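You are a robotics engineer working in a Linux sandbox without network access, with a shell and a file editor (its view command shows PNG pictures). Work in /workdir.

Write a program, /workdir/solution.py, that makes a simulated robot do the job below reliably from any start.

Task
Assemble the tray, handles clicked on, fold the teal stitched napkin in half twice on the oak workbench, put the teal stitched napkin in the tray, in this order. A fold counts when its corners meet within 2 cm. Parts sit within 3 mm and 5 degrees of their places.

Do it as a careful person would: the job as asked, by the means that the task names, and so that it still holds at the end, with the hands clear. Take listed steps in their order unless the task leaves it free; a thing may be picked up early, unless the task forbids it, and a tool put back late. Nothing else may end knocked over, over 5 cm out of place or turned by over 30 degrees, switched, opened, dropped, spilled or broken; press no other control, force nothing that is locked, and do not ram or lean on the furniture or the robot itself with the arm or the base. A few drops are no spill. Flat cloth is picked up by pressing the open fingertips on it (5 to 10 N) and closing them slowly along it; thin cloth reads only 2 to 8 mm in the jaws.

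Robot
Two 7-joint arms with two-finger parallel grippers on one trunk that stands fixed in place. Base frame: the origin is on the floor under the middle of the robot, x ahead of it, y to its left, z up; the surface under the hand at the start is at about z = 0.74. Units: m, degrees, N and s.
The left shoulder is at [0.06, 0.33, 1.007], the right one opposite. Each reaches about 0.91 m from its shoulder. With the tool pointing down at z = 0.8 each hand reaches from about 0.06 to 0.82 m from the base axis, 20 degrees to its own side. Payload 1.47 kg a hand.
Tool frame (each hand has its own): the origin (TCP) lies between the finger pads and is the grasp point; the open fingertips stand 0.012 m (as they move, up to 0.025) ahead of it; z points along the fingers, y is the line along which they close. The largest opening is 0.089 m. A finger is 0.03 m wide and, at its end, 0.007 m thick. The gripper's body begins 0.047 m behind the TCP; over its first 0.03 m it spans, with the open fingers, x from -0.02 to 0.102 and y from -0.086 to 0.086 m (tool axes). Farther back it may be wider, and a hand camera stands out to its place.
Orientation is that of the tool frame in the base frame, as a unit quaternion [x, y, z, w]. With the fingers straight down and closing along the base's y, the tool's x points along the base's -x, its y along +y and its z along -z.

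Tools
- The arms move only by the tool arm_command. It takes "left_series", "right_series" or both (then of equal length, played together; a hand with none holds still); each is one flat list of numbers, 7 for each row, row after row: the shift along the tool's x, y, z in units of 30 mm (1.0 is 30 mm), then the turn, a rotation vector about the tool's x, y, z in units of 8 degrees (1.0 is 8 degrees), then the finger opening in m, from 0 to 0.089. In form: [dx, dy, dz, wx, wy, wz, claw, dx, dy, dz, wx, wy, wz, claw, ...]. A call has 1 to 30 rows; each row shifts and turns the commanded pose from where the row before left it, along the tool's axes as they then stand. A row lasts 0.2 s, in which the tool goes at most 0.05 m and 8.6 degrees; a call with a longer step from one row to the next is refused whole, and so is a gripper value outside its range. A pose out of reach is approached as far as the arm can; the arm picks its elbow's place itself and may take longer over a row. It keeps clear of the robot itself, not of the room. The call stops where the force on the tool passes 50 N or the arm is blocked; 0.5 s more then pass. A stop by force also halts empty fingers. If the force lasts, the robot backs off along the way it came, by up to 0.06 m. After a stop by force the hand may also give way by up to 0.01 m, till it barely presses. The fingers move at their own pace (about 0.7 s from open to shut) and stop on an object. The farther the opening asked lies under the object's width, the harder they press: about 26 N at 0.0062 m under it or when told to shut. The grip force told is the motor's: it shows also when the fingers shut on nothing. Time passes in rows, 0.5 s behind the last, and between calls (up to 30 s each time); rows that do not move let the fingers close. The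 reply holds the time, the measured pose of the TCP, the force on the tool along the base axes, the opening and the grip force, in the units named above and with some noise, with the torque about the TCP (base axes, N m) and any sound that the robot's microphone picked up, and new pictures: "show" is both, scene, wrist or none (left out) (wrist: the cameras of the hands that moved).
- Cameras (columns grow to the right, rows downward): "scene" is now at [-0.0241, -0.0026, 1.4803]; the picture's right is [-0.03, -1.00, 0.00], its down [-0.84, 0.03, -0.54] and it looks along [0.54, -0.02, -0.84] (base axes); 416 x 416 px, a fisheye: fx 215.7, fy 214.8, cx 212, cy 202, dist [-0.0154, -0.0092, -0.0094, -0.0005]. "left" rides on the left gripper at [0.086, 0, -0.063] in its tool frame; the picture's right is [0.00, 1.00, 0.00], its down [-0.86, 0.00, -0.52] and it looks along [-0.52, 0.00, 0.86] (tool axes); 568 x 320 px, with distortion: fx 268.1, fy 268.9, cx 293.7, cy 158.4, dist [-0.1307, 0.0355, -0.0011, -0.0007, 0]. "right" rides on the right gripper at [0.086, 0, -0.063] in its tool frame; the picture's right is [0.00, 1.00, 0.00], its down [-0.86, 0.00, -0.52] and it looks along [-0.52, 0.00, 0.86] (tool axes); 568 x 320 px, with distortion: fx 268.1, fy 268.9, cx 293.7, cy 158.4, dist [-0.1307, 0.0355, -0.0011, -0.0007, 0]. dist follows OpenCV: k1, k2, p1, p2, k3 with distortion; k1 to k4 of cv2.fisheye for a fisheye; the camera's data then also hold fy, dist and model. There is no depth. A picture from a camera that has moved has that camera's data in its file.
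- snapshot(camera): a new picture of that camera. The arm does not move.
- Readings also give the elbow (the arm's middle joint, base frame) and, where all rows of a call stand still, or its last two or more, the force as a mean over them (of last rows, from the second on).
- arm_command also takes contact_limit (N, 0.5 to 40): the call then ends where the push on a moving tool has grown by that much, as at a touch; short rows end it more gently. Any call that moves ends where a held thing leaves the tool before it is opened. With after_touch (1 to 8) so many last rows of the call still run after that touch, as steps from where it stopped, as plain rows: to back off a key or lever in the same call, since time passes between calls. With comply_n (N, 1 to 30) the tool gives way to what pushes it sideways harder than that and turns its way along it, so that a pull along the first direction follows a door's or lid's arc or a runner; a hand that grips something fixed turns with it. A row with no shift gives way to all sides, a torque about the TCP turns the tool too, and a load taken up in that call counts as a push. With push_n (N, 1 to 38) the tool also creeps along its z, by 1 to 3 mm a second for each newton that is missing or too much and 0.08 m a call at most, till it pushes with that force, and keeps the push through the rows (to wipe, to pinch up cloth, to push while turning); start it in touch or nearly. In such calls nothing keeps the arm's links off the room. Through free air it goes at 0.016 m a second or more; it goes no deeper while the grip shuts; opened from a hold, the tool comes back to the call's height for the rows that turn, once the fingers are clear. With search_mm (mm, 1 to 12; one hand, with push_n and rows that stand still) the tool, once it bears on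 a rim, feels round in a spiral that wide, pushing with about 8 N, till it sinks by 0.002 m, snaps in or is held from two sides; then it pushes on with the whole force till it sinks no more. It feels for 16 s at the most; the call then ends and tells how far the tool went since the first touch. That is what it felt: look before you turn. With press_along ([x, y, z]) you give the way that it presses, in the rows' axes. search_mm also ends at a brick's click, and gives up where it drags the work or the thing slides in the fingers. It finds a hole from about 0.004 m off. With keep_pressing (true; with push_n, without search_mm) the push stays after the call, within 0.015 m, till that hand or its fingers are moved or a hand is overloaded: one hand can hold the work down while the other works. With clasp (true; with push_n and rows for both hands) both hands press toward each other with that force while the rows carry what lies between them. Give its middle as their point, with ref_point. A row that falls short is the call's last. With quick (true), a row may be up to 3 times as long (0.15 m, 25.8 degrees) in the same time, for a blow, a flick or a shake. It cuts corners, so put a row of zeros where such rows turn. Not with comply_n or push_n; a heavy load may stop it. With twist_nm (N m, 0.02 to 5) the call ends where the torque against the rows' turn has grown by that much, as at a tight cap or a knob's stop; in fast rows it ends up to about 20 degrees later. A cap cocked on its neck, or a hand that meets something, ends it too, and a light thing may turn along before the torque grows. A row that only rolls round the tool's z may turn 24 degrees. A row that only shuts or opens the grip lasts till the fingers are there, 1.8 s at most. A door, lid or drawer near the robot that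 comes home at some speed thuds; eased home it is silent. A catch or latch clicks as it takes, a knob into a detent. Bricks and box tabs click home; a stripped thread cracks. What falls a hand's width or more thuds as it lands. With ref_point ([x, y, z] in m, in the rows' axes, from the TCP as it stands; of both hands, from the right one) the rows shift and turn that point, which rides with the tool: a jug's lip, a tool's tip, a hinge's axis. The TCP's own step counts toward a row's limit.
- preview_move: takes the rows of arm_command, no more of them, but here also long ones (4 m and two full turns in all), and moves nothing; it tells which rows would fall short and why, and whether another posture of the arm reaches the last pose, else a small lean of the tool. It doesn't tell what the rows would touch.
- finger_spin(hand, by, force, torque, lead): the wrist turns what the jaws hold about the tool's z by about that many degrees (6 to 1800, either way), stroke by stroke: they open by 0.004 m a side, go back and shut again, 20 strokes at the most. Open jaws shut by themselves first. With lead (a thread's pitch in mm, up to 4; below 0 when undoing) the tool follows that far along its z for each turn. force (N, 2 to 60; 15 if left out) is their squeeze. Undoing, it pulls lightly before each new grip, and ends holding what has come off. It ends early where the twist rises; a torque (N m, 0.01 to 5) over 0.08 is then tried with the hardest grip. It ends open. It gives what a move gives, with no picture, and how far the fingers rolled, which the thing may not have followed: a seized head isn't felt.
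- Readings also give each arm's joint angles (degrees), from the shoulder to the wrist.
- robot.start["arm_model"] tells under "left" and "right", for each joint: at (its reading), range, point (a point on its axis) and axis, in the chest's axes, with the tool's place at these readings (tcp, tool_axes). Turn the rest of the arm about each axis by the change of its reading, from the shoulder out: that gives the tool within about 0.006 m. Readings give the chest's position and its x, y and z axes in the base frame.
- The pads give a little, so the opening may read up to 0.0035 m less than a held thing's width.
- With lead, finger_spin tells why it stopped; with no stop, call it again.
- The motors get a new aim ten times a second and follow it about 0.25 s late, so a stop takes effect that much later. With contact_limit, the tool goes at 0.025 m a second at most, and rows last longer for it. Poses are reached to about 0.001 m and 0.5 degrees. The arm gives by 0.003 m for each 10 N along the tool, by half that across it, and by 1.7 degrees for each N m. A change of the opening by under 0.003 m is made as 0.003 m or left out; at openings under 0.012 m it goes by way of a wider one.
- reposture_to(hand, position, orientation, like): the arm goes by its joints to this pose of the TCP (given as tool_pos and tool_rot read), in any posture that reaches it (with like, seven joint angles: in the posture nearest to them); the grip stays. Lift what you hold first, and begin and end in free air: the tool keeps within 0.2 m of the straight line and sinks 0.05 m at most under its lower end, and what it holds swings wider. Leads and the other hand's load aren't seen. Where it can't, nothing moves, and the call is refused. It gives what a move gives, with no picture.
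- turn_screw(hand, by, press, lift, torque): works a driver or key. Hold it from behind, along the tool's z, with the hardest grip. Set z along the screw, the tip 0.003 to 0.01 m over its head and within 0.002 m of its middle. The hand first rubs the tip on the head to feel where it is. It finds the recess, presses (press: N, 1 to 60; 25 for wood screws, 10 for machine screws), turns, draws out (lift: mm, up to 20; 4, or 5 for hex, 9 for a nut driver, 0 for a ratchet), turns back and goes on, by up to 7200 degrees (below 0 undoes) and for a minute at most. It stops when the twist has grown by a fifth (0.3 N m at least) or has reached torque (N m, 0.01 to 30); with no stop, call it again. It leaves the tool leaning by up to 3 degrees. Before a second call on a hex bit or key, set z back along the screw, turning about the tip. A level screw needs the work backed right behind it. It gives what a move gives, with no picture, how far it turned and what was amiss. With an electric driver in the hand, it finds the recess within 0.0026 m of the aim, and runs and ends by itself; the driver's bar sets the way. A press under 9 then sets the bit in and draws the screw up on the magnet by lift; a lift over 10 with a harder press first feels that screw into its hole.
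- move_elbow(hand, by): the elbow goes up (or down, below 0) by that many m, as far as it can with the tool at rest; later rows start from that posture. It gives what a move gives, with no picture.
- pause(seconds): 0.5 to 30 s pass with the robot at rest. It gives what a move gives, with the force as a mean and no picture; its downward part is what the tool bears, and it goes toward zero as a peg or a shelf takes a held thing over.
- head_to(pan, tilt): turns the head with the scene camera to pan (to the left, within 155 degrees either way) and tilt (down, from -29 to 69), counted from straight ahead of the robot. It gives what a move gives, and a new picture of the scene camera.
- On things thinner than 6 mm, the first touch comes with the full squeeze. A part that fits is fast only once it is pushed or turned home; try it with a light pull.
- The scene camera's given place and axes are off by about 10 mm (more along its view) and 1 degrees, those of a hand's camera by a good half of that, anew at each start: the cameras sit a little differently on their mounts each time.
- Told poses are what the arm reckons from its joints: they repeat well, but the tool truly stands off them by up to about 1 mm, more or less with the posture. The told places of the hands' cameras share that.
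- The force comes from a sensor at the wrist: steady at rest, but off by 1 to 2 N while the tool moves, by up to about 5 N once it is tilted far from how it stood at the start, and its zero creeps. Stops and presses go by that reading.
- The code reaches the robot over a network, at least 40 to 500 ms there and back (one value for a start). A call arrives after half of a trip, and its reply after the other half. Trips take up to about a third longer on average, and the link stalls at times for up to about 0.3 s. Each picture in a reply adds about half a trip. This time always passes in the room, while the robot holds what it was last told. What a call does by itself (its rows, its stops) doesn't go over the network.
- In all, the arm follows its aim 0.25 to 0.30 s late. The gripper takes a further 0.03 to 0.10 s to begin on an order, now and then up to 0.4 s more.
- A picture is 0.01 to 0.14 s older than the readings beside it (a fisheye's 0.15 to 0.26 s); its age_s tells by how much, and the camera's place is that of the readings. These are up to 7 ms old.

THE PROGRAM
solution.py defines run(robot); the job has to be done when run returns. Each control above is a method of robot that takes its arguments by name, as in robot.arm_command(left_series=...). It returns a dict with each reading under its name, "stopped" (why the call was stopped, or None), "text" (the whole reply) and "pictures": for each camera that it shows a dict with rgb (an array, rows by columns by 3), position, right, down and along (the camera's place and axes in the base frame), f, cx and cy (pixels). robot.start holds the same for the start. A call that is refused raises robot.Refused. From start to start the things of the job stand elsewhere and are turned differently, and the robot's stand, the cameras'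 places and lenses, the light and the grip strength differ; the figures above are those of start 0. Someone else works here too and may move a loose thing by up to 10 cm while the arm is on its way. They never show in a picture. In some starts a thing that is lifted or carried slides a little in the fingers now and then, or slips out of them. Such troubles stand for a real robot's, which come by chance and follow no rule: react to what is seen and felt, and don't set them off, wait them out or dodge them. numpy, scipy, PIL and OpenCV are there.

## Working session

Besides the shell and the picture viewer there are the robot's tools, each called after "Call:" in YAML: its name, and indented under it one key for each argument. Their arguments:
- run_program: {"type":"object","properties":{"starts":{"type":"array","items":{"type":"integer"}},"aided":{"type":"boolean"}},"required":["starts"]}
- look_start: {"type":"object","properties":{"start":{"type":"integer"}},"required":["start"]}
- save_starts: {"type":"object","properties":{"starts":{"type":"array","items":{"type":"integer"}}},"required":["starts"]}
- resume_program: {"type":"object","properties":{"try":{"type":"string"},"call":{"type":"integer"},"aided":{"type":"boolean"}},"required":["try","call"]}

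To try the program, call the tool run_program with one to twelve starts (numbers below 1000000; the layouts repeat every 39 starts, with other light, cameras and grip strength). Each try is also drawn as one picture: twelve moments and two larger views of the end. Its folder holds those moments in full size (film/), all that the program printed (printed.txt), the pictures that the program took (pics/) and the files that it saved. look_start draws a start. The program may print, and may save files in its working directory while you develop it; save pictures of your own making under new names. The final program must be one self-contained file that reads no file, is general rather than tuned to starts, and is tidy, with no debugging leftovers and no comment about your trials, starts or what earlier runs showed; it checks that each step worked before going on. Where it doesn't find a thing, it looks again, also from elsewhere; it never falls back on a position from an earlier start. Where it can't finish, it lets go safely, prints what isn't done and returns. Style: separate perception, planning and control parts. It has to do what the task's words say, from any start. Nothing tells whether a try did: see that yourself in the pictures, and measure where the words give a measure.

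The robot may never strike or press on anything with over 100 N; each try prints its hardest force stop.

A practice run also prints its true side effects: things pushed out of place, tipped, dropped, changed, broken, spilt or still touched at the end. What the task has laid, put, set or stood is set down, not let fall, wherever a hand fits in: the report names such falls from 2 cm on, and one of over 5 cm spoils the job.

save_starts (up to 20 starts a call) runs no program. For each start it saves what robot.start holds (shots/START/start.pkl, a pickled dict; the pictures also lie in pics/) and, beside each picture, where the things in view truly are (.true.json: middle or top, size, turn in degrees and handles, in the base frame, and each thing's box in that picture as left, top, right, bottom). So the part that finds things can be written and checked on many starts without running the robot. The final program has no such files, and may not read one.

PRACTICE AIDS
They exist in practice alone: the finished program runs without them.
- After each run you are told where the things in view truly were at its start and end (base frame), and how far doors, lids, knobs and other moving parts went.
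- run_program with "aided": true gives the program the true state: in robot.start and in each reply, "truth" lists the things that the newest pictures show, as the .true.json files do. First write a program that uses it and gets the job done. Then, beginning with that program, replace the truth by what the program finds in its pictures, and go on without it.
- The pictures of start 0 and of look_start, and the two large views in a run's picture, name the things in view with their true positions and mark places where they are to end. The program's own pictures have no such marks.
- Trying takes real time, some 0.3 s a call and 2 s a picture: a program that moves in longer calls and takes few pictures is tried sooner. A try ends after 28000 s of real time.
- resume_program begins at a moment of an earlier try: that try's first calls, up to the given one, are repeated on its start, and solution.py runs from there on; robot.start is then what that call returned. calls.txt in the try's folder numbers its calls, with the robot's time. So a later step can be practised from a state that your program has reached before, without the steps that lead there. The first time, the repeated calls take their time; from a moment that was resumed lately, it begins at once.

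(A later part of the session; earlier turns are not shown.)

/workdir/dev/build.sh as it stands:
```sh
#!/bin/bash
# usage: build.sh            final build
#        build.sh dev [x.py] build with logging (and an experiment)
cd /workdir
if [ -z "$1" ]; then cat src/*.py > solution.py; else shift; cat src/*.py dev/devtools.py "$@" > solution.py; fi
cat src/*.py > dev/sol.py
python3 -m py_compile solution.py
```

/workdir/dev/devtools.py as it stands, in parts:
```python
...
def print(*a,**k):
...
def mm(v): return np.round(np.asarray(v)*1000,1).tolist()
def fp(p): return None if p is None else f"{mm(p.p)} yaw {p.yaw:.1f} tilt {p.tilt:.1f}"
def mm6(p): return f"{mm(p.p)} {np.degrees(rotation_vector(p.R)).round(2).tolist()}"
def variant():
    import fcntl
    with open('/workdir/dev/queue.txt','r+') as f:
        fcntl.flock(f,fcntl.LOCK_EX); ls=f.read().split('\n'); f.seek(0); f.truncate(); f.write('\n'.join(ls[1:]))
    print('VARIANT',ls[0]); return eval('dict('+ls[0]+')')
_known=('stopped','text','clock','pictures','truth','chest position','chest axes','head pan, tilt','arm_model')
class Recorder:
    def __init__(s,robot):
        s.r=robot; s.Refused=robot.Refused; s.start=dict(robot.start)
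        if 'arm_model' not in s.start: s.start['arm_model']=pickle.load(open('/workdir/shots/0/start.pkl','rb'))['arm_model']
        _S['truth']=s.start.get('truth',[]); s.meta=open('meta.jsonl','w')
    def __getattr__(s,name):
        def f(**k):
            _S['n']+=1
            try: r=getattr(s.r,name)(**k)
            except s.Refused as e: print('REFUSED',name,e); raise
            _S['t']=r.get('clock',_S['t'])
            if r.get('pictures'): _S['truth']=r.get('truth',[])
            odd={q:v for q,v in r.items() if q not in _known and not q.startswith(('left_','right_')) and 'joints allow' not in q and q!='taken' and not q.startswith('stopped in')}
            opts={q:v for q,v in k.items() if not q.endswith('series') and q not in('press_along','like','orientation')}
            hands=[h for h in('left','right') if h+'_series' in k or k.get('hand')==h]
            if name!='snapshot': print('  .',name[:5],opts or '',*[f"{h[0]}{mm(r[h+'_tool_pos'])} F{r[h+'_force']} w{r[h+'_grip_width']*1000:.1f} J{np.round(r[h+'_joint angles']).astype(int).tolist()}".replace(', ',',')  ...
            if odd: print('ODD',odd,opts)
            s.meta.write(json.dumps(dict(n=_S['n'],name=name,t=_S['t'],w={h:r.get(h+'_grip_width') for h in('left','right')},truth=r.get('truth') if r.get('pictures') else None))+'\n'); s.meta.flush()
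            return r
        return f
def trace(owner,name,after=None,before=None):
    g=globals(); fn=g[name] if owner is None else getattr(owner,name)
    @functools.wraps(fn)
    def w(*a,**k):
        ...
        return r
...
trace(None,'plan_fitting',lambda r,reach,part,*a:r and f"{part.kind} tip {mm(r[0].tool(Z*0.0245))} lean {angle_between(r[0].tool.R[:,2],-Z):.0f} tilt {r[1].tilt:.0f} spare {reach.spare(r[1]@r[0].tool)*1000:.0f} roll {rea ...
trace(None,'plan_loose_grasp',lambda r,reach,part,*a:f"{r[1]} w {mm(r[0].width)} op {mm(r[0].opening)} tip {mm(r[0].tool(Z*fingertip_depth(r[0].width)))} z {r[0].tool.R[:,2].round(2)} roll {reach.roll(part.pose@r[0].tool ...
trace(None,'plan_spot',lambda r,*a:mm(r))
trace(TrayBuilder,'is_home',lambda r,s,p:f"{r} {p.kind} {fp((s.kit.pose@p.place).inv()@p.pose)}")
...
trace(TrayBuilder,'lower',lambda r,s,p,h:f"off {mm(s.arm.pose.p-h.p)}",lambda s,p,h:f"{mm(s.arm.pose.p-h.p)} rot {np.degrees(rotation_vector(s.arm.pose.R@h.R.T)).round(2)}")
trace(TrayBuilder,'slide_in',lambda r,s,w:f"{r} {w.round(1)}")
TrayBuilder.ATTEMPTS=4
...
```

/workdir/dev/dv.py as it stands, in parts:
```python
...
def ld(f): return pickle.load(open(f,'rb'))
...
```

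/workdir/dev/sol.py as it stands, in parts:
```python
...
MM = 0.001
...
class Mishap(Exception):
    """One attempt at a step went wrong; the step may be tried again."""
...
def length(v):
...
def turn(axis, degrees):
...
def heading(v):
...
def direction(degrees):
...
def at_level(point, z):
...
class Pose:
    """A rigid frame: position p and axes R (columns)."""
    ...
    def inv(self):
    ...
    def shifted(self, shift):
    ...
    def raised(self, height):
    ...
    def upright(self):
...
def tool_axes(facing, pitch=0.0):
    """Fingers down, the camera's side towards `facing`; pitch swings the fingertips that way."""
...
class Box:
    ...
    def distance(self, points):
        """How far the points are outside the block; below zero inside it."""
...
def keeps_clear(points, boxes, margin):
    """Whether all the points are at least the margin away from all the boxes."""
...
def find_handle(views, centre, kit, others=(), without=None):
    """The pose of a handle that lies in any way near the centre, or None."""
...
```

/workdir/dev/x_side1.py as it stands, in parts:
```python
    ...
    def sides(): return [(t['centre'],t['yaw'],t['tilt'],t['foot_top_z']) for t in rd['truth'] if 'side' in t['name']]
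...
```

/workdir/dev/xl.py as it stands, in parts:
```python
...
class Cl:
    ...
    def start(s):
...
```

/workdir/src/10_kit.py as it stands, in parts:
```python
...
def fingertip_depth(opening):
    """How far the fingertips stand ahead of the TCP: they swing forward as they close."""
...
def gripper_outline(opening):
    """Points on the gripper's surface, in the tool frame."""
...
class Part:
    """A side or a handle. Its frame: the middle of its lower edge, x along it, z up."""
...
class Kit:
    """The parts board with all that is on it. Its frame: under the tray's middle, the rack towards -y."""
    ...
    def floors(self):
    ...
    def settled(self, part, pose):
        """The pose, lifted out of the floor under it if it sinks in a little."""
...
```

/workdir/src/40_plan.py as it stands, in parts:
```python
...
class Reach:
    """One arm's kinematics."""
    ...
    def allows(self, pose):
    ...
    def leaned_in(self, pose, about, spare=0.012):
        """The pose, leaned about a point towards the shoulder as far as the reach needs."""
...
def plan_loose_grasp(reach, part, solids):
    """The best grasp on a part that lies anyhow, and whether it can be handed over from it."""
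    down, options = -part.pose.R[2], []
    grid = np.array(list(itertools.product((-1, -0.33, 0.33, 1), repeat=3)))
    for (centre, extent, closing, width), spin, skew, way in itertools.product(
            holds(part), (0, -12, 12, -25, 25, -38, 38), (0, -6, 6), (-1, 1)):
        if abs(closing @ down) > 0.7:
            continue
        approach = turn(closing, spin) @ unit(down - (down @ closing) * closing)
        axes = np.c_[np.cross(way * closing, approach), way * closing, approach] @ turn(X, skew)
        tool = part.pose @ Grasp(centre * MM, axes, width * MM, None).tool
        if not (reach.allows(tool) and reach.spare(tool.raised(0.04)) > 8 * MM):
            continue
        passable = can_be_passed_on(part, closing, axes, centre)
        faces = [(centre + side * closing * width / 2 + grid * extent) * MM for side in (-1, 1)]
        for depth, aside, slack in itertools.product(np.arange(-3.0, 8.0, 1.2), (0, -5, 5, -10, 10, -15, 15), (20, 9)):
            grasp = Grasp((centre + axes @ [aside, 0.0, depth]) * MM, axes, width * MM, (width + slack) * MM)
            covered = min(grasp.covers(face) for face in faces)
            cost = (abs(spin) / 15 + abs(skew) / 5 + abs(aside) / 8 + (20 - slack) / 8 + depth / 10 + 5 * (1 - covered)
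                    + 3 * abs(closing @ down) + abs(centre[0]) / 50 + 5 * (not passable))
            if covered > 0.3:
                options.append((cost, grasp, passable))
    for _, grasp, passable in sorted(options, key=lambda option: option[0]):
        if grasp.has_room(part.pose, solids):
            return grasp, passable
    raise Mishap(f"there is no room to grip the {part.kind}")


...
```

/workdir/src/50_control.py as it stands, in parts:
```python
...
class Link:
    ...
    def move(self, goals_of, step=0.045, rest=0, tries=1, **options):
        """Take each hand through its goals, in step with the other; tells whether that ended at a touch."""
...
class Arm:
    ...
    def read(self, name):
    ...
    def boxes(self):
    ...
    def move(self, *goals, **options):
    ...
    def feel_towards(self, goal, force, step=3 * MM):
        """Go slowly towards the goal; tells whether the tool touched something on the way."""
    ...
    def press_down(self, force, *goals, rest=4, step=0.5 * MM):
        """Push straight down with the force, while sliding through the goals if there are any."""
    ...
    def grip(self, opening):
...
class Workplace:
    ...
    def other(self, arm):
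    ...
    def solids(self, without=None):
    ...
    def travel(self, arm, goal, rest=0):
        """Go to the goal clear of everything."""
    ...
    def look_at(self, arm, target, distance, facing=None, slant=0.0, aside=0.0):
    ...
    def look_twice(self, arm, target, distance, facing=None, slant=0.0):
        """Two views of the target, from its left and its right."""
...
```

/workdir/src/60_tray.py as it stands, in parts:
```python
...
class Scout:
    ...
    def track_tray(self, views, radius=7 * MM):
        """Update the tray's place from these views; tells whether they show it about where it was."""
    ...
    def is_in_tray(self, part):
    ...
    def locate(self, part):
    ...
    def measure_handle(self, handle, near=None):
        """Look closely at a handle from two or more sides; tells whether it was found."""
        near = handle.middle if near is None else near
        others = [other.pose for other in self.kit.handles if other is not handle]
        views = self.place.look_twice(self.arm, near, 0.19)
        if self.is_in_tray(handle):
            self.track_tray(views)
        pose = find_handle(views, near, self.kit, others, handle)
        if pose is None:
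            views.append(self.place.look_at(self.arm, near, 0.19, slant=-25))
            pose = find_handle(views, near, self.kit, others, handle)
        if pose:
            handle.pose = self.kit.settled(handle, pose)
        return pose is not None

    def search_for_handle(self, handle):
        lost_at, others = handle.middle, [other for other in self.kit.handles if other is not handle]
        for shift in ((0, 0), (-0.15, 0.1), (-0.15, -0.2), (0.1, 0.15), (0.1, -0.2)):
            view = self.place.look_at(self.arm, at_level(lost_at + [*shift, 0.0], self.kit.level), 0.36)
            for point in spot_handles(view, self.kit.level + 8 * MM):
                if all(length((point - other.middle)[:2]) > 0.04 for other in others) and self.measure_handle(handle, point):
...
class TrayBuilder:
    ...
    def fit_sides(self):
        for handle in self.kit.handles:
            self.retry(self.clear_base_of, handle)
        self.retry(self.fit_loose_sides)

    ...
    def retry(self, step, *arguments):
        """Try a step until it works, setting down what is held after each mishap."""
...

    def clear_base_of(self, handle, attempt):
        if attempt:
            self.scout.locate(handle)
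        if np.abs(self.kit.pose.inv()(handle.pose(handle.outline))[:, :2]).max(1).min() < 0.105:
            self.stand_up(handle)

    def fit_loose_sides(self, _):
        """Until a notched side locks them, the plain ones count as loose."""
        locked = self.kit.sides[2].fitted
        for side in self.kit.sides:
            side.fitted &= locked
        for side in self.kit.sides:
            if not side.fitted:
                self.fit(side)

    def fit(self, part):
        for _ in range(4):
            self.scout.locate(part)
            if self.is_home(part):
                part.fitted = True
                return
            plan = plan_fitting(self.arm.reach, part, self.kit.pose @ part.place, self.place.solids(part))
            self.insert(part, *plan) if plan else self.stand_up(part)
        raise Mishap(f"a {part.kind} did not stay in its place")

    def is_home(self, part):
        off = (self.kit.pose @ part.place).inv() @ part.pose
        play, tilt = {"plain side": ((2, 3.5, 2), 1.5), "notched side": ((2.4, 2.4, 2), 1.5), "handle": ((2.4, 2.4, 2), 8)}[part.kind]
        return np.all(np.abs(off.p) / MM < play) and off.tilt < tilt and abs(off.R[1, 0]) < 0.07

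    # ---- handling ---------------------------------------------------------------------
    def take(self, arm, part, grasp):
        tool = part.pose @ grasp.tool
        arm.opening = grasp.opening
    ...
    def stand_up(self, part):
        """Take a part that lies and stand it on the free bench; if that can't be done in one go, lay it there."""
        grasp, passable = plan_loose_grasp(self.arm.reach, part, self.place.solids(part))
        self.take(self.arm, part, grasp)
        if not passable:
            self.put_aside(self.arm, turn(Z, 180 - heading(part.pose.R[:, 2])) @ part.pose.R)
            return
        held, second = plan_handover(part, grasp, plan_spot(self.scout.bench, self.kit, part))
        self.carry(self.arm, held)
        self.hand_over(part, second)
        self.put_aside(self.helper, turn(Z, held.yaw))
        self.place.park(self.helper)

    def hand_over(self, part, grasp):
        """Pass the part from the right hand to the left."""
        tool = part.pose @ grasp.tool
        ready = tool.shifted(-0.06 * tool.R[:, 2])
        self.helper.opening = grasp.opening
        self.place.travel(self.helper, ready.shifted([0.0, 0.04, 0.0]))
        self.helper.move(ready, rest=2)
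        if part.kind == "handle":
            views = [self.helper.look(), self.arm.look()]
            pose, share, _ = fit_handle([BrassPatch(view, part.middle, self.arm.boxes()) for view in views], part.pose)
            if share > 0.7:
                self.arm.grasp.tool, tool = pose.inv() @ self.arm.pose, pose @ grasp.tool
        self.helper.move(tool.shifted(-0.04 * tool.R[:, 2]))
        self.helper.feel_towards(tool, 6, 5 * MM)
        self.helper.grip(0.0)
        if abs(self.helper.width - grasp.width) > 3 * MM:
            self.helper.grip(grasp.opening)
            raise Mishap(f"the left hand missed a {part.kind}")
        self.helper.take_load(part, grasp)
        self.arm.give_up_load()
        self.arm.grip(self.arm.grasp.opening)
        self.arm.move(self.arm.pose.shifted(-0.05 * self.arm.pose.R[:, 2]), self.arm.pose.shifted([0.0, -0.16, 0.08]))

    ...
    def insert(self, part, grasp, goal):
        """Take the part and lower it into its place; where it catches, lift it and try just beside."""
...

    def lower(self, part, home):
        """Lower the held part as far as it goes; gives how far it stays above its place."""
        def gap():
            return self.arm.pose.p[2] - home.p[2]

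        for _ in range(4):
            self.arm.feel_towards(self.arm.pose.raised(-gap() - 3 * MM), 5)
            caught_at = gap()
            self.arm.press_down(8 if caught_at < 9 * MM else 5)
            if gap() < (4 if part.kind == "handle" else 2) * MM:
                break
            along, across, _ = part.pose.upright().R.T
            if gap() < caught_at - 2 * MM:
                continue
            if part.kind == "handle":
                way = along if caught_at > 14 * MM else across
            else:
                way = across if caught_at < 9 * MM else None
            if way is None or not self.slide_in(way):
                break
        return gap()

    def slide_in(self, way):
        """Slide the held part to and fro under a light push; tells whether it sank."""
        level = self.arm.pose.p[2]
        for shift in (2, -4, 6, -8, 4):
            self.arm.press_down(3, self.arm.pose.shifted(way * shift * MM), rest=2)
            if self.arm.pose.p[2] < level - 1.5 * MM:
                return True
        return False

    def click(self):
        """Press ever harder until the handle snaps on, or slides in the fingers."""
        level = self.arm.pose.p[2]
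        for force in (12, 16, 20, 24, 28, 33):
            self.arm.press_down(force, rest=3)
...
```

View /workdir/v.png

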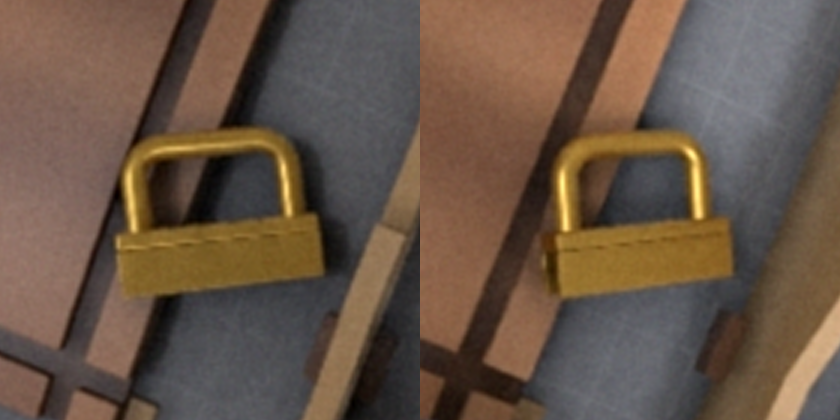

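```bash
cd /workdir && python3 - <<'E'
def sub(f,a,b,n=1):
    s=open(f).read(); assert s.count(a)>=1,(f,a); open(f,'w').write(s.replace(a,b,n))
f='src/40_plan.py'
sub(f,'''    """The best grasp on a part that lies anyhow, and whether it can be handed over from it."""''','''    """The best grasp on a part that lies anyhow and whether it can be handed over from it, or None."""''')
sub(f,'''    raise Mishap(f"there is no room to grip the {part.kind}")
''','''    return None


def plan_drag(reach, part, kit):
    """Where shut fingertips press on a part that can't be gripped, and the shift that gives it more room."""
    points, uprights = part.pose(part.outline), kit.uprights(part)
    steps = [floor for floor in kit.floors() if floor.high[2] > points[:, 2].min() + 3 * MM
             and floor.distance(at_level(points.mean(0), floor.high[2])) > 0.02]

    def room(shift):
        return min(box.distance(points + shift).min() for box in uprights + steps)

    def worth(shift):
        far = length((part.middle + shift - reach.shoulder)[:2])
        return min(room(shift), 0.035) - 0.3 * max(far - 0.66, 0.33 - far, 0.0) - 0.1 * length(shift)

    shifts = [direction(way) * distance for way in range(0, 360, 20) for distance in (0.02, 0.04, 0.07, 0.11)]
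    shifts = [shift for shift in shifts
              if all(room(shift * t) > min(room(0.0) - MM, 2 * MM) for t in np.linspace(0.1, 1.0, 10))]
    spots = [(0, 7), (0, 14), (-12, 7), (12, 7)] if part.kind == "handle" else [(0, 17), (-50, 17), (50, 17)]
    for shift, (x, z), turned in itertools.product(sorted(shifts, key=worth, reverse=True)[:6], spots, (0, -45, 45, -90, 90)):
        spot = part.pose([x * MM, 0.0, z * MM])
        spot[2] = points[length((points - spot)[:, :2]) < 9 * MM, 2].max()
        tool = Pose(spot + Z * fingertip_depth(0.0), tool_axes(heading(spot - reach.shoulder) + turned))
        tool = reach.leaned_in(tool, spot)
        if all(reach.allows(pose) and keeps_clear(pose(gripper_outline(0.0)), uprights, 2 * MM)
               for pose in (tool, tool.shifted(shift / 2), tool.shifted(shift))):
            return tool, shift
    raise Mishap(f"there is no room to get at a {part.kind}")
''')
f='src/60_tray.py'
sub(f,'''        others = [other.pose for other in self.kit.handles if other is not handle]
        views = self.place.look_twice(self.arm, near, 0.19)
        if self.is_in_tray(handle):
            self.track_tray(views)
        pose = find_handle(views, near, self.kit, others, handle)
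        if pose is None:
            views.append(self.place.look_at(self.arm, near, 0.19, slant=-25))
            pose = find_handle(views, near, self.kit, others, handle)
        if pose:
            handle.pose = self.kit.settled(handle, pose)
        return pose is not None
''','''        others = [other.pose for other in self.kit.handles if other is not handle]
        for _ in range(3):
            views = self.place.look_twice(self.arm, near, 0.19)
            if self.is_in_tray(handle):
                self.track_tray(views)
            pose = find_handle(views, near, self.kit, others, handle)
            if pose is None:
                views.append(self.place.look_at(self.arm, near, 0.19, slant=-25))
                pose = find_handle(views, near, self.kit, others, handle)
            if pose is None:
                break
            handle.pose = self.kit.settled(handle, pose)
            if length(handle.middle - near) < 0.017:
                return True
            near = handle.middle
        return False
''')
sub(f,'''        for handle in self.kit.handles:
            self.retry(self.clear_base_of, handle)
''','')
s=open(f).read()
a=s.index("    def clear_base_of"); b=s.index("    def fit_loose_sides")
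s=s[:a]+s[b:]
s=s.replace('''            if not side.fitted:
                self.fit(side)
''','''            if not side.fitted:
                for handle in self.kit.handles:
                    self.clear_away(handle, side)
                self.fit(side)

    def clear_away(self, handle, side):
        """Take a handle off the base, unless it is hard to get at and not yet in the side's way."""
        def is_on_base():
            return np.abs(self.kit.pose.inv()(handle.pose(handle.outline))[:, :2]).max(1).min() < 0.105

        for _ in range(4):
            if not is_on_base():
                return
            if (keeps_clear(handle.pose(handle.outline), side.boxes(self.kit.pose @ side.place), 0.012)
                    and not plan_loose_grasp(self.arm.reach, handle, self.place.solids(handle))):
                return
            self.scout.locate(handle)
            if is_on_base():
                self.stand_up(handle)
        raise Mishap("a handle stays on the tray's base")
''')
s=s.replace('''                part.fitted = True
''','''                part.pose, part.fitted = self.kit.pose @ part.place, True
''')
s=s.replace("        for _ in range(4):\n            self.scout.locate(part)","        for _ in range(5):\n            self.scout.locate(part)")
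s=s.replace('''        """Take a part that lies and stand it on the free bench; if that can't be done in one go, lay it there."""
        grasp, passable = plan_loose_grasp(self.arm.reach, part, self.place.solids(part))
''','''        """Stand a part that lies on the free bench, or at least bring it to where that is easier."""
        plan = plan_loose_grasp(self.arm.reach, part, self.place.solids(part))
        if plan is None:
            self.drag(part)
            return
        grasp, passable = plan
''')
s=s.replace('''    def hand_over(self''','''    def drag(self, part):
        """Draw a part into the open under the shut fingertips."""
        tool, shift = plan_drag(self.arm.reach, part, self.kit)
        self.arm.grip(0.0)
        self.place.travel(self.arm, tool.raised(0.025))
        if not self.arm.feel_towards(tool.raised(-6 * MM), 3):
            raise Mishap(f"the fingers missed a {part.kind}")
        self.arm.press_down(4, self.arm.pose.shifted(shift), rest=0, step=3 * MM)
        self.arm.move(self.arm.pose.raised(0.04))
        part.pose = part.pose.shifted(shift)

    def hand_over(self''')
a=s.index("    def lower(self"); b=s.index("    def click(self")
s=s[:a]+'''    def lower(self, part, home):
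        """Lower the held part as far as it goes; gives how far it stays above its place."""
        def gap():
            return self.arm.pose.p[2] - home.p[2]

        along, across, _ = part.pose.upright().R.T
        for _ in range(5):
            self.arm.feel_towards(self.arm.pose.raised(-gap() - 3 * MM), 5)
            caught_at = gap()
            self.arm.press_down(8 if caught_at < 9 * MM else 5)
            if gap() < (4 if part.kind == "handle" else 2) * MM or gap() > 0.025:
                break
            if gap() < caught_at - 2 * MM:
                continue
            on_rim = caught_at < (14 if part.kind == "handle" else 9) * MM
            walls_may_tip = not on_rim and not self.kit.sides[2].fitted
            if not self.slide_in(across if on_rim else along, (1.5, -3, 1.5) if walls_may_tip else (2, -4, 6, -8, 4)):
                break
        return gap()

    def slide_in(self, way, strokes):
        """Slide the held part to and fro (mm) under a light push; tells whether it sank."""
        level = self.arm.pose.p[2]
        for stroke in strokes:
            self.arm.press_down(3, self.arm.pose.shifted(way * stroke * MM), rest=2)
            if self.arm.pose.p[2] < level - 1.5 * MM:
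                return True
        return False

'''+s[b:]
s=s.replace("(12, 16, 20, 24, 28, 33)","(17, 21, 25, 29, 34)")
open(f,'w').write(s)
f='dev/devtools.py'
sub(f,"lambda r,s,w:f\"{r} {w.round(1)}\"","lambda r,s,w,k:f\"{r} {w.round(1)}\"")
sub(f,"lambda r,reach,part,*a:f\"{r[1]} w","lambda r,reach,part,*a:r and f\"{r[1]} w")
sub(f,"trace(None,'plan_spot'","trace(None,'plan_drag',lambda r,*a:f\"{mm(r[0].p)} {r[0].R[:,2].round(2)} {mm(r[1])}\")\ntrace(None,'plan_spot'")
E
dev/build.sh dev; cat > /tmp/a.py <<'E'
import sys; sys.path.insert(0,'dev')
from dv import *
d=ld('shots/0/start.pkl'); R=Reach(d,'right')
for T,p,yaw,tilt in(((0.688,0.025),[0.83,-0.4515,0.7455],-15,97),((0.588,-0.025),[0.5395,-0.1385,0.758],117,90)):
    kit=Kit(Pose([*T,0.74])); h=Part('handle',Pose(p,turn(Z,yaw)@turn(X,tilt))); kit.handles.append(h)
    t=time.time(); tool,shift=plan_drag(R,h,kit); print(tool.p,tool.R[:,2],shift,time.time()-t)
    h.pose=h.pose.shifted(shift); print(plan_loose_grasp(R,h,kit.solids(h)))
E
python3 /tmp/a.py; cat dev/xl.py
```

```text
[ 0.82 -0.46  0.77] [ 0.27 -0.05 -0.96] [-0.1   0.04  0.  ] 1.1366040706634521
(<sol.Grasp object at 0x7f7cf9e9f650>, np.True_)
[ 0.55 -0.14  0.79] [ 0.  0. -1.] [0.02 0.03 0.  ] 0.6432309150695801
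(<sol.Grasp object at 0x7f7cf9f40530>, False)
def setup(robot):
    rd=dict(robot.start); rd.setdefault('arm_model',pickle.load(open('/workdir/shots/0/start.pkl','rb'))['arm_model'])
    return rd,Arm(robot,'left',rd),Arm(robot,'right',rd)
def extra(A):
    return [l[:150] for l in A.heard.split('\n') if 'reach' in l or not l.startswith(('right','left','clock','stopped','chest','head'))]
def go(A,*g,**k):
    s=A.move(*g,**k); print('  go',A.hand[0],s and s[:70],mm(A.pose.p-g[-1].p),A.read('force'),A.width,extra(A)); return s
def cam_pose(target,dist,facing,pitch):
    M=tool_axes(facing,pitch); return Pose(target-M@np.array([-0.52,0,0.855])*dist-M@np.array([0.086,0,-0.063]),M)
def nap(rd):
    t=[t for t in rd['truth'] if 'stitched' in t['name']]
    if not t: return None
    print('   nap',t[0].get('own_corners'),t[0].get('top_z'),{k:v for k,v in t[0].items() if k not in('own_corners','corners','name','box','centre','top_z')}); return np.array(t[0]['own_corners'])
def pinch(A,p,facing,op=0.04,push=7,pitch=0):
    A.opening=op
    g=Pose([p[0],p[1],0.742+fingertip_depth(op)],tool_axes(facing,pitch))
    go(A,g.shifted(Z*0.05)); go(A,g.shifted(Z*0.004))
    A.play(A.still(5),push_n=push); print('  pushed',mm(A.pose.p),A.read('force'),extra(A))
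    rows=[[0]*6+[w] for w in list(np.arange(op-0.004,0.011,-0.004))+[0,0,0]]
    A.opening=0; A.play(rows,push_n=push); print('  pinched',mm(A.pose.p),A.read('force'),A.width,A.read('finger_force'),extra(A))
def variant(name='q'):
    import fcntl
    with open('/workdir/dev/queue.txt','r+') as f:
        fcntl.flock(f,fcntl.LOCK_EX); ls=f.read().split('\n'); f.seek(0); f.truncate(); f.write('\n'.join(ls[1:]))
    print('VARIANT',ls[0]); return eval('dict('+ls[0]+')')
def play2(L,R,rl,rr,**k):
    for i in range(0,len(rl),30):
        rep=L.call('arm_command',left_series=[float(v) for r in rl[i:i+30] for v in r],right_series=[float(v) for r in rr[i:i+30] for v in r],**k)
        if rep['stopped']: return rep['stopped']
def go2(L,R,gl,gr,step=0.04,rest=0,**k):
    PL,PR=[L.pose],[R.pose]
    for a,b in zip(gl,gr):
        pa,pb=L.between(PL[-1],a,step),R.between(PR[-1],b,step); n=max(len(pa),len(pb))
        PL+=L.between(PL[-1],a,step,count=n); PR+=R.between(PR[-1],b,step,count=n)
    s=play2(L,R,L.rows(PL[1:])+L.still(rest),R.rows(PR[1:])+R.still(rest),**k)
    print('  go2',s and s[:90],mm(L.pose.p-gl[-1].p),mm(R.pose.p-gr[-1].p),L.read('force'),R.read('force'),L.width,R.width,extra(L)); return s
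def pinch2(L,R,gl,gr,op,push=7,hi=0.05,slow=1):
    L.opening=R.opening=op
    go2(L,R,[gl.shifted(Z*hi),gl.shifted(Z*0.003)],[gr.shifted(Z*hi),gr.shifted(Z*0.003)])
    play2(L,R,L.still(5),R.still(5),push_n=push)
    rows=[[0]*6+[w] for w in list(np.repeat(np.arange(op-0.004,0.011,-0.004),slow))+[0,0,0]]
    L.opening=R.opening=0; play2(L,R,rows,rows,push_n=push)
    print('  pinched',mm(L.pose.p-gl.p),mm(R.pose.p-gr.p),L.read('force'),R.read('force'),L.width,R.width,extra(L))
def lay_path(p,d,length,lean,top=0.012,extra_=0.02,zend=0.004):
    # p: tool pose at the pinch
    tipp=p([0,0,0.0245]); ax=np.cross(Z,d)
    def at(s,z,l): return p.shifted(d*s+Z*z).turned(ax,l,tipp+d*s+Z*z)
    up=[at(0,length+top,0)]
    dn=[at(0.02,length-0.008,0),at(0.02+length*0.6,length*0.45,lean*0.5),at(0.02+length,0.018,lean),at(0.02+length+extra_,zend+0.01*np.sin(np.radians(lean)),lean)]
    return up,dn
def spread(C): return round(1000*max(np.linalg.norm((a-b)[:2]) for a in C for b in C),1)

def J(L,R): print('   J',np.round(L.read('joint angles')).tolist(),np.round(R.read('joint angles')).tolist())
def tip_pose(p,facing,lean,op):
    A=tool_axes(facing,-lean); t=np.array([0,0,fingertip_depth(op)])
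    return Pose(np.array(p)-A@t+Z*0.015*np.sin(np.radians(lean)),A)
def lay2(L,R,F0,F1,length,lean,z=0.0,carry=0.02):
    # F0: frame of the pinch line (x = lay direction) now, F1: where the fold edge is to end
    rel=[F0.inv()@A.pose for A in(L,R)]
    def at(s,h,l): return (F1@Pose([s,0,h+z],turn(Y,l)))
    up=F0.shifted(Z*(length+carry+z))
    go2(L,R,[up@rel[0]],[up@rel[1]],step=0.02)
    s0=-length-0.035
    st=at(s0,length+carry,0); go2(L,R,[st@rel[0]],[st@rel[1]],step=0.02,rest=5); J(L,R)
    path=[at(s0,length+0.008,0),at(s0+0.02,length-0.008,0),at(s0+0.02+0.6*length,0.45*length,lean/2),at(-0.015,0.018,lean),at(0,0.008+0.01*np.sin(np.radians(lean)),lean)]
    go2(L,R,[p@rel[0] for p in path],[p@rel[1] for p in path],step=0.015,rest=1); J(L,R)
    L.opening=R.opening=0.03; play2(L,R,L.still(4),R.still(4))
    out=F1.R[:,0]*0.025+Z*0.06
    go2(L,R,[L.pose.shifted(out)],[R.pose.shifted(out)])
class Cl:
    """cloth experiment kit"""
    def __init__(s,robot,v,I=None):
        s.rd,s.L,s.R=setup(robot); s.v=v; v.update(variant()); s.I=I
        s.PL,s.PR=Pose([0.52,0.42,0.95],tool_axes(0)),Pose([0.52,-0.3,0.95],tool_axes(0))
    def C(s):
        t=truth(s.rd,'teal stitched napkin')[0]; s.topz=t['top_z']; C=np.array(t['own_corners'])
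        if s.I is None:
            o=np.argsort(-C[:,0]); fl,fr=sorted(o[:2],key=lambda i:-C[i,1]); nl,nr=sorted(o[2:],key=lambda i:-C[i,1]); s.I=[fl,nl,fr,nr]; print('I',s.I)
        return C[s.I]
    def rel(s,F,C=None): return np.round(F.inv()(s.C() if C is None else C)*1000).astype(int).tolist()
    def top(s,n,c):
        A=s.L; A.opening=0.089; A.move(cam_pose(np.array(c),0.22,0,10).shifted(X*0.02),rest=2); save(n,A.look()); return s.C()
    def mv(s,arms,goals,**k):
        if len(arms)==2: return go2(s.L,s.R,goals[0],goals[1],**k)
        return go(arms[0],*goals[0],**k)
    def play(s,arms,rows,**k):
        if len(arms)==2: return play2(s.L,s.R,rows,rows,**k)
        return arms[0].play(rows,**k)
    def pinch(s,arms,G,op,push=9,slow=2,hi=0.05):
        for A in arms: A.opening=op
        s.mv(arms,[[g.shifted(Z*hi),g.shifted(Z*0.004)] for g in G]); s.play(arms,arms[0].still(5),push_n=push)
        for A in arms: A.opening=0
        s.play(arms,[[0]*6+[w] for w in list(np.repeat(np.arange(op-0.004,0.011,-0.004),slow))+[0,0,0]],push_n=push)
        print('S widths',[A.width for A in arms])
    def carrier(s,arms,F0,ten=0):
        rel=[F0.inv()@A.pose for A in arms]; rel=[r.shifted(Y*np.sign(r.p[1])*ten) for r in rel]
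        return lambda Fs,**k: s.mv(arms,[[F@r for F in Fs] for r in rel],**k)
    def lay(s,arms,F0,F1,length,lean=20,ten=0,over=0.02,ze=0.01):
        mv=s.carrier(arms,F0,ten); at=lambda x,h,l:F1@Pose([x,0,h],turn(Y,l))
        s0=-length-0.035; st=at(s0,length+over,0)
        mv([F0.shifted(Z*(length+over))]+[Pose(F0.p+t*(st.p-F0.p)*[1,1,0]+Z*(length+over),turn(Z,t*wrap(heading(st.R[:,0])-heading(F0.R[:,0])))@F0.R) for t in(0.25,0.5,0.75)]+[st],step=0.02,rest=5); print('S hang',s.rel(st))
        mv([at(s0,length+0.008,0),at(s0+0.02,length-0.008,0),at(s0+0.02+0.6*length,0.45*length,lean/2),at(-0.015,0.02,lean),at(0,ze,lean)],step=0.015,rest=1)
        for A in arms: A.opening=0.03
        mv([at(0.016,ze+0.003,lean)],step=0.004); mv([at(0.05,ze+0.01,lean),at(0.06,0.07,lean)],step=0.012)
    def strip(s,C,w=0.058):
        e=unit((C[0]+C[1]-C[2]-C[3])*[1,1,0]); d=np.cross(e,Z); c=C.mean(0)*[1,1,0]+Z*0.7425
        return Pose(c+d*w,turn(Z,heading(e)))
    def spin(s,F0,goal,tp=4):
        L=s.L; rel=Pose([0,0,fingertip_depth(0.089)],tool_axes(-90)); L.opening=0.089
        go(L,(F0@rel).shifted(Z*0.05),(F0@rel).shifted(Z*0.003)); L.play(L.still(4),push_n=tp)
        dz=L.pose.p[2]-(F0@rel).p[2]
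        ps=L.between(L.pose,(goal@rel).shifted(Z*dz),0.01,turn_step=4); L.play(L.rows(ps),push_n=tp); go(L,L.pose.shifted(Z*0.05))
    def start(s):
        L,R=s.L,s.R; L.reposture(s.PL); R.reposture(s.PR); L.call('head_to',pan=10,tilt=55); C=s.C(); s.T=T=np.array(truth(s.rd,'tray')[0]['top'])
        N=s.flat(C); goal=Pose([min(0.47,T[0]-0.14),T[1]+0.255,0.7415])
        rel=Pose([-0.122+0.022,0,fingertip_depth(0.089)],tool_axes(0))
        go(L,(N@rel).shifted(Z*0.05),(N@rel).shifted(Z*0.003)); L.play(L.still(4),push_n=4)
        dz=L.pose.p[2]-(N@rel).p[2]
        go(L,(goal@rel).shifted(Z*dz),step=0.012,push_n=4); go(L,L.pose.shifted(Z*0.05)); return s.C()
    def flat(s,C): return Pose(C.mean(0)*[1,1,0]+Z*0.7415,turn(Z,heading(C[0]+C[2]-C[1]-C[3])))
def nap_rect(pic,z=0.744):
    V=View(pic,Lens()); rgb=cv2.GaussianBlur(V.rgb,(0,0),0.8)+4; c=np.log(rgb[...,2]/rgb[...,0]); g=rgb[...,1]
    cb=np.median(c); gb=np.median(g); m=((c>cb+0.25)&(g>0.85*gb)).astype(np.uint8)
    cs=max(cv2.findContours(m,cv2.RETR_EXTERNAL,cv2.CHAIN_APPROX_NONE)[0],key=cv2.contourArea)[:,0].astype(float)
    P=V.on_level(cs,z)[:,:2].astype(np.float32); (cx,cy),(w,h),a=cv2.minAreaRect(P)
    if a>45: a-=90; w,h=h,w
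    print('S rect',mm([cx,cy,w,h]).round().tolist(),round(a),'fill',round(cv2.contourArea(P)/w/h,2)); return np.array([cx,cy,z]),w,h,a
def firm(K,arms,G,op,push=8,lim=0.005):
    for t in range(4):
        K.pinch(arms,[g.shifted(g.R[:,0]*0.003*(t%3)) for g in G],op,push,slow=1,hi=0.03)
        for k in range(2):
            if all(A.width<lim for A in arms): return
            rows=[[[0]*6+[w if A.width>=lim else 0] for w in (0.014,0.014,0.014,0,0,0,0)] for A in arms]
            (play2(K.L,K.R,*rows,push_n=3) if len(arms)==2 else arms[0].play(rows[0],push_n=3)); print('S again',[A.width for A in arms])
        if all(A.width<lim for A in arms) or t==3: return
        for A in arms: A.opening=op+0.006
        K.play(arms,[[0]*6+[w] for w in np.arange(0.012,op+0.0061,0.004)],push_n=6); K.mv(arms,[[A.pose.shifted(Z*0.02)] for A in arms])
def lay3(K,arms,F0,F1,length,lean=20,ten=0,over=0.02,ze=0.01,rel=0.03,mode=0):
    mv=K.carrier(arms,F0,ten); at=lambda x,h,l:F1@Pose([x,0,h],turn(Y,l))
    s0=-length-0.035; st=at(s0,length+over,0)
    mv([F0.shifted(Z*(length+over))]+[Pose(F0.p+t*(st.p-F0.p)*[1,1,0]+Z*(length+over),turn(Z,t*wrap(heading(st.R[:,0])-heading(F0.R[:,0])))@F0.R) for t in(0.25,0.5,0.75)]+[st],step=0.02,rest=3); print('S hang',K.rel(st))
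    mv([at(s0,length+0.008,0),at(s0+0.02,length-0.008,0),at(s0+0.02+0.6*length,0.45*length,lean/2),at(-0.015,0.02,lean),at(0,ze,lean)],step=0.015,rest=1)
    if mode==2:
        mv([at(0.003,0.003,0)],step=0.005); K.play(arms,arms[0].still(3),push_n=4)
        for A in arms: A.opening=rel
        K.play(arms,[[0]*6+[w] for w in np.arange(0.012,rel+0.001,0.004)],push_n=5); K.mv(arms,[[A.pose.shifted(Z*0.05)] for A in arms]); return
    for A in arms: A.opening=rel
    if mode==0: mv([at(0.016,ze+0.003,lean)],step=0.004); mv([at(0.05,ze+0.01,lean),at(0.06,0.07,lean)],step=0.012)
    else: K.play(arms,arms[0].still(2)); mv([at(0.04,ze,lean)],step=0.008); mv([at(0.06,0.07,lean)],step=0.03)
def lay4(K,arms,F0,F1,length,lean=25,ten=0,over=0.02,ze=0.009,rel=0.03,drag=0.04,lifted=0,name=None):
    mv=K.carrier(arms,F0,ten); at=lambda x,h,l:F1@Pose([x,0,h],turn(Y,l))
    s0=-length-0.02-drag; st=at(s0,length+over,0); up=Z*(length+over-lifted)
    mv([F0.shifted(up)]+[Pose(F0.p+t*(st.p-F0.p)*[1,1,0]+up,turn(Z,t*wrap(heading(st.R[:,0])-heading(F0.R[:,0])))@F0.R) for t in(0.25,0.5,0.75)]+[st],step=0.02,rest=3); print('S hang',K.rel(st))
    mv([at(s0+0.005,length+0.004,0),at(s0+0.035,length-0.012,0),at(s0+0.035+0.6*length,0.45*length,lean/2),at(-drag+0.01,0.025,lean),at(-0.008,0.016,lean),at(0,ze,lean)],step=0.015,rest=1); print('S laid',K.rel(F1))
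    if name: save(name,arms[0].look())
    for A in arms: A.opening=rel
    K.play(arms,arms[0].still(3)); mv([at(0.02,0.05,lean),at(0.02,0.08,0)],step=0.02)
def firm2(K,arms,gf,ops,push=8,lim=0.005):
    for t,op in enumerate(ops):
        K.pinch(arms,gf(op,t),op,push,slow=1,hi=0.03)
        if not all(A.width<lim for A in arms):
            rows=[[[0]*6+[w if A.width>=lim else 0] for w in (0.014,0.014,0.014,0,0,0,0)] for A in arms]
            (play2(K.L,K.R,*rows,push_n=3) if len(arms)==2 else arms[0].play(rows[0],push_n=3)); print('S again',[A.width for A in arms])
        if all(A.width<lim for A in arms) or t==len(ops)-1: return
        for A in arms: A.opening=op+0.006
        K.play(arms,[[0]*6+[w] for w in np.arange(0.012,op+0.0061,0.004)],push_n=6); K.mv(arms,[[A.pose.shifted(Z*0.02)] for A in arms])
```

```bash
cd /workdir && cat dev/x_n12.py; ls runs | sed 's/_start.*//' | uniq -c | tr '\n' ' ' | tr -s ' '; echo; for d in runs/031_* runs/032_*; do echo "${d##*/} $(grep -h -E "^(\[[0-9 .]*\] )?(S (wid|again|spread|fold|res)|VARIANT|R )" $d/log.txt $d/printed.txt 2>/dev/null | sed -E 's/^\[[0-9 .]*\] //; s/S widths/w/; s/S again/a/; s/0\.00//g; s/, /,/g' | tr '\n' ' ' | cut -c1-420)"; done; grep -h "^S\|] S" runs/032_start$(ls runs | grep 032 | head -n 1 | sed 's/.*start//')/{log,printed}.txt 2>/dev/null| cut -c1-150
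```

```text
def run(robot):
    v=dict(op=0.04,lean=25,ze=0.009,rel=0.03,drag=0.04,off=0.025,op2=0.04,off3=0.015,op3=0.04,ten=0.0015,sh=0.0,psi=-1,sh2=0.0,b=0.018,in3=0.022); K=Cl(robot,v); L,R=K.L,K.R
    def top(n,c): C=K.top(n,c); return C,nap_rect(pickle.load(open(n+'.pkl','rb')))
    C=K.start(); T=K.T; op=v['op']; kw={k:v[k] for k in('lean','ze','rel','drag')}
    for t in range(4):
        C=K.C(); N=K.flat(C); e=N.R[:,1]
        G=[tip_pose(((C[a]+C[b])/2-s*e*v['b']-N.R[:,0]*v['sh'])*[1,1,0]+Z*0.7415,heading(s*e),0,op) for a,b,s in((0,1,1),(2,3,-1))]
        K.pinch([L,R],G,op,9); d=N.inv()(K.C())-N.inv()(C); print('S pinch',np.round(d[:,0]*1000).astype(int).tolist())
        if max(abs(d[0,0]+d[1,0]),abs(d[2,0]+d[3,0]))<0.009 or t==3: break
        L.opening=R.opening=op+0.01; K.play([L,R],[[0]*6+[w] for w in np.arange(0.012,op+0.0101,0.004)],push_n=6); K.mv([L,R],[[A.pose.shifted(Z*0.02)] for A in (L,R)])
    F1=Pose([0.46,T[1]+0.245,0.7415]); lay4(K,[L,R],N,F1,0.114,ten=v['ten'],name='l1',**kw)
    R.reposture(K.PR); C,(c,w,h,a)=top('w1',F1([-0.04,0,0])); print('RESULT1',[mm((C[a]-C[b]))[:2].tolist() for a,b in((0,1),(2,3))],K.topz)
    F0=K.strip(C); op=v['op2']
    F0=F0.shifted(-F0.R[:,0]*v['sh2']); arms=[L]
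    firm2(K,arms,lambda op,t:[tip_pose(F0([0,v['off']+0.004*t,0]),heading(-F0.R[:,1])+v['psi'],0,op)],[op,0.06,0.036,0.054]); print('S pinch',K.rel(F0,K.C()-C+F0.p))
    F1=Pose([0.47,T[1]+0.215,0.7435]); lay4(K,arms,F0,F1,0.114,name='l2',**kw)
    C,(c,w,h,a)=top('w2',F1([-0.04,0,0])); print('RESULT2',spread(C),K.rel(F1),K.topz)
    op=v['op3']; S=Pose(c,turn(Z,a)); k=S.inv()(C)
    F0=S@Pose([w/2-v['in3'],0,0]); off=v['off3']; F1=Pose([0.47,T[1]+0.215,0.7435])
    firm2(K,[L],lambda op,t:[tip_pose(F0([0,off+0.004*t,0]),a+90,0,op)],[op,0.034,0.048]); print('S pinch',K.rel(F0,K.C()-C+F0.p))
    kw['drag']=0.02; lay4(K,[L],F0,F1,0.105,**kw)
    C,_=top('w3',F1([-0.04,0,0])); print('RESULT3',spread(C),K.rel(F1),K.topz)
 1 002 1 004 1 006 1 007 4 008 1 009 1 010 1 011 1 012 2 013 3 014 2 015 1 016 1 017 2 018 4 019 4 020 4 021 1 022 1 023 1 024 1 025 1 026 1 027 1 028 1 029 10 030 12 031 10 032 1 033 3 034 5 035 6 036 1 037 8 038 
031_start0 VARIANT op=0.045,ten=0.0,sh=3 w [35,29] w [49] w [43] 
031_start1 VARIANT op=0.062,ten=15,sh=15 w [49,64] w [64] a [67] a [67] w [67] a [61] a [64] w [67] a [67] a [64] w [67] a [67] a [64] w [43] 
031_start11 VARIANT op=0.04,ten=3,sh=15 w [32,29] w [23] w [68] a [72] a [68] w [72] a [72] a [76] w [76] a [76] a [76] w [76] a [76] a [72] 
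031_start12 VARIANT op=0.04,ten=15,sh=3 w [32,29] w [64] a [32] w [35] 
031_start13 VARIANT op=0.045,ten=15,sh=15,b=0.028 w [36,27] w [27] w [36] 
031_start2 VARIANT op=0.045,ten=15,sh=15,b=0.014 w [36,27] w [63] a [63] a [63] w [67] a [63] a [67] w [71] a [67] a [63] w [71] a [76] a [61] w [36] 
031_start22 VARIANT op=0.04,ten=0.0,sh=0.0 w [21,27] w [71] a [71] a [71] w [67] a [71] a [71] w [63] a [23] w [61] a [61] a [32] 
031_start24 VARIANT op=0.045,ten=15,sh=45 w [23,29] w [23,29] w [65] a [59] a [23] w [52] a [59] a [59] w [43] 
031_start26 VARIANT op=0.045,ten=0.0,sh=0.0 w [36,27] w [64] a [68] a [68] w [68] a [56] a [68] w [64] a [72] a [72] w [64] a [68] a [64] w [68] a [68] a [72] w [72] a [72] a [68] w [72] a [72] a [72] w [72] a [68] a [64] 
031_start4 VARIANT op=0.045,ten=3,sh=3 w [44,21] w [65] a [32] w [61] a [44] 
031_start61 VARIANT op=0.045,ten=3,sh=0.0 w [28,28] w [32,28] w [32] w [52] a [48] 
031_start9 VARIANT op=0.036,ten=15,sh=15 w [27,27] w [4] w [8] a [76] a [76] w [4] 
032_start0 VARIANT op2=0.04,off=0.03,sh=-15,op3=0.034,in3=0.016,lean=10,ze=6 w [29,64] w [29] w [55] a [29] 
032_start1 VARIANT op2=0.036,off=0.032,lean=10,ze=6 w [2,23] w [72] a [72] w [64] a [67] w [61] a [23] w [35] 
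032_start11 VARIANT op2=0.06,off=0.025 w [32,29] w [65] a [59] w [49] w [29] 
032_start12 VARIANT op2=0.032,off=0.03,sh=-15,op3=0.034,in3=0.016 w [19,45] w [7] a [77] w [61] a [67] w [61] a [67] w [38] w [61] a [38] 
032_start13 VARIANT op2=0.04,off=0.025,sh=-15,op3=0.034,in3=0.016 w [27,33] w [63] a [63] w [63] a [6] w [69] a [63] w [69] a [6] w [15] 
032_start2 VARIANT op2=0.04,off=0.03 w [27,27] w [27] w [63] a [67] w [63] a [61] w [63] a [63] 
032_start22 VARIANT op2=0.04,off=0.025,lean=10,ze=6 w [27,27] w [36] w [27] 
032_start24 VARIANT op2=0.04,off=0.02 w [76,29] w [29] w [4] 
032_start4 VARIANT op2=0.06,off=0.02,lean=10,ze=6 w [29,32] w [47] w [36] 
032_start9 VARIANT op2=0.036,off=0.025 w [27,27] w [64] a [68] w [64] a [64] w [27] w [44] 
S widths [0.0029, 0.0064]
S pinch [-16, 22, -15, 20]
S hang [[13, 125, -108], [12, 117, -109], [8, -118, -115], [-4, -107, -124]]
S laid [[-87, 129, -1], [-101, 130, -1], [-97, -115, -1], [-108, -114, 2]]
S rect [420.0, 238.0, 128.0, 260.0] 1 fill 0.84
S widths [0.0029]
S pinch [[-24, 10, 0], [-27, 12, 0], [23, 11, 0], [32, 10, 0]]
S hang [[1, 55, -108], [5, 69, -104], [1, 48, -112], [-14, 57, -106]]
S laid [[-98, 49, -2], [-90, 71, -3], [-102, 56, -2], [-93, 71, 0]]
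S rect [426.0, 206.0, 130.0, 140.0] -6 fill 0.73
S widths [0.0055]
S again [0.0029]
S pinch [[9, 0, 0], [9, 0, 0], [10, 0, 0], [19, 3, 0]]
S hang [[0, 40, -106], [5, 52, -104], [-2, 38, -108], [-14, 44, -97]]
S laid [[-99, 30, -2], [-95, 50, -3], [-99, 42, -3], [-89, 49, -1]]
S rect [431.0, 190.0, 122.0, 147.0] -7 fill 0.75
```

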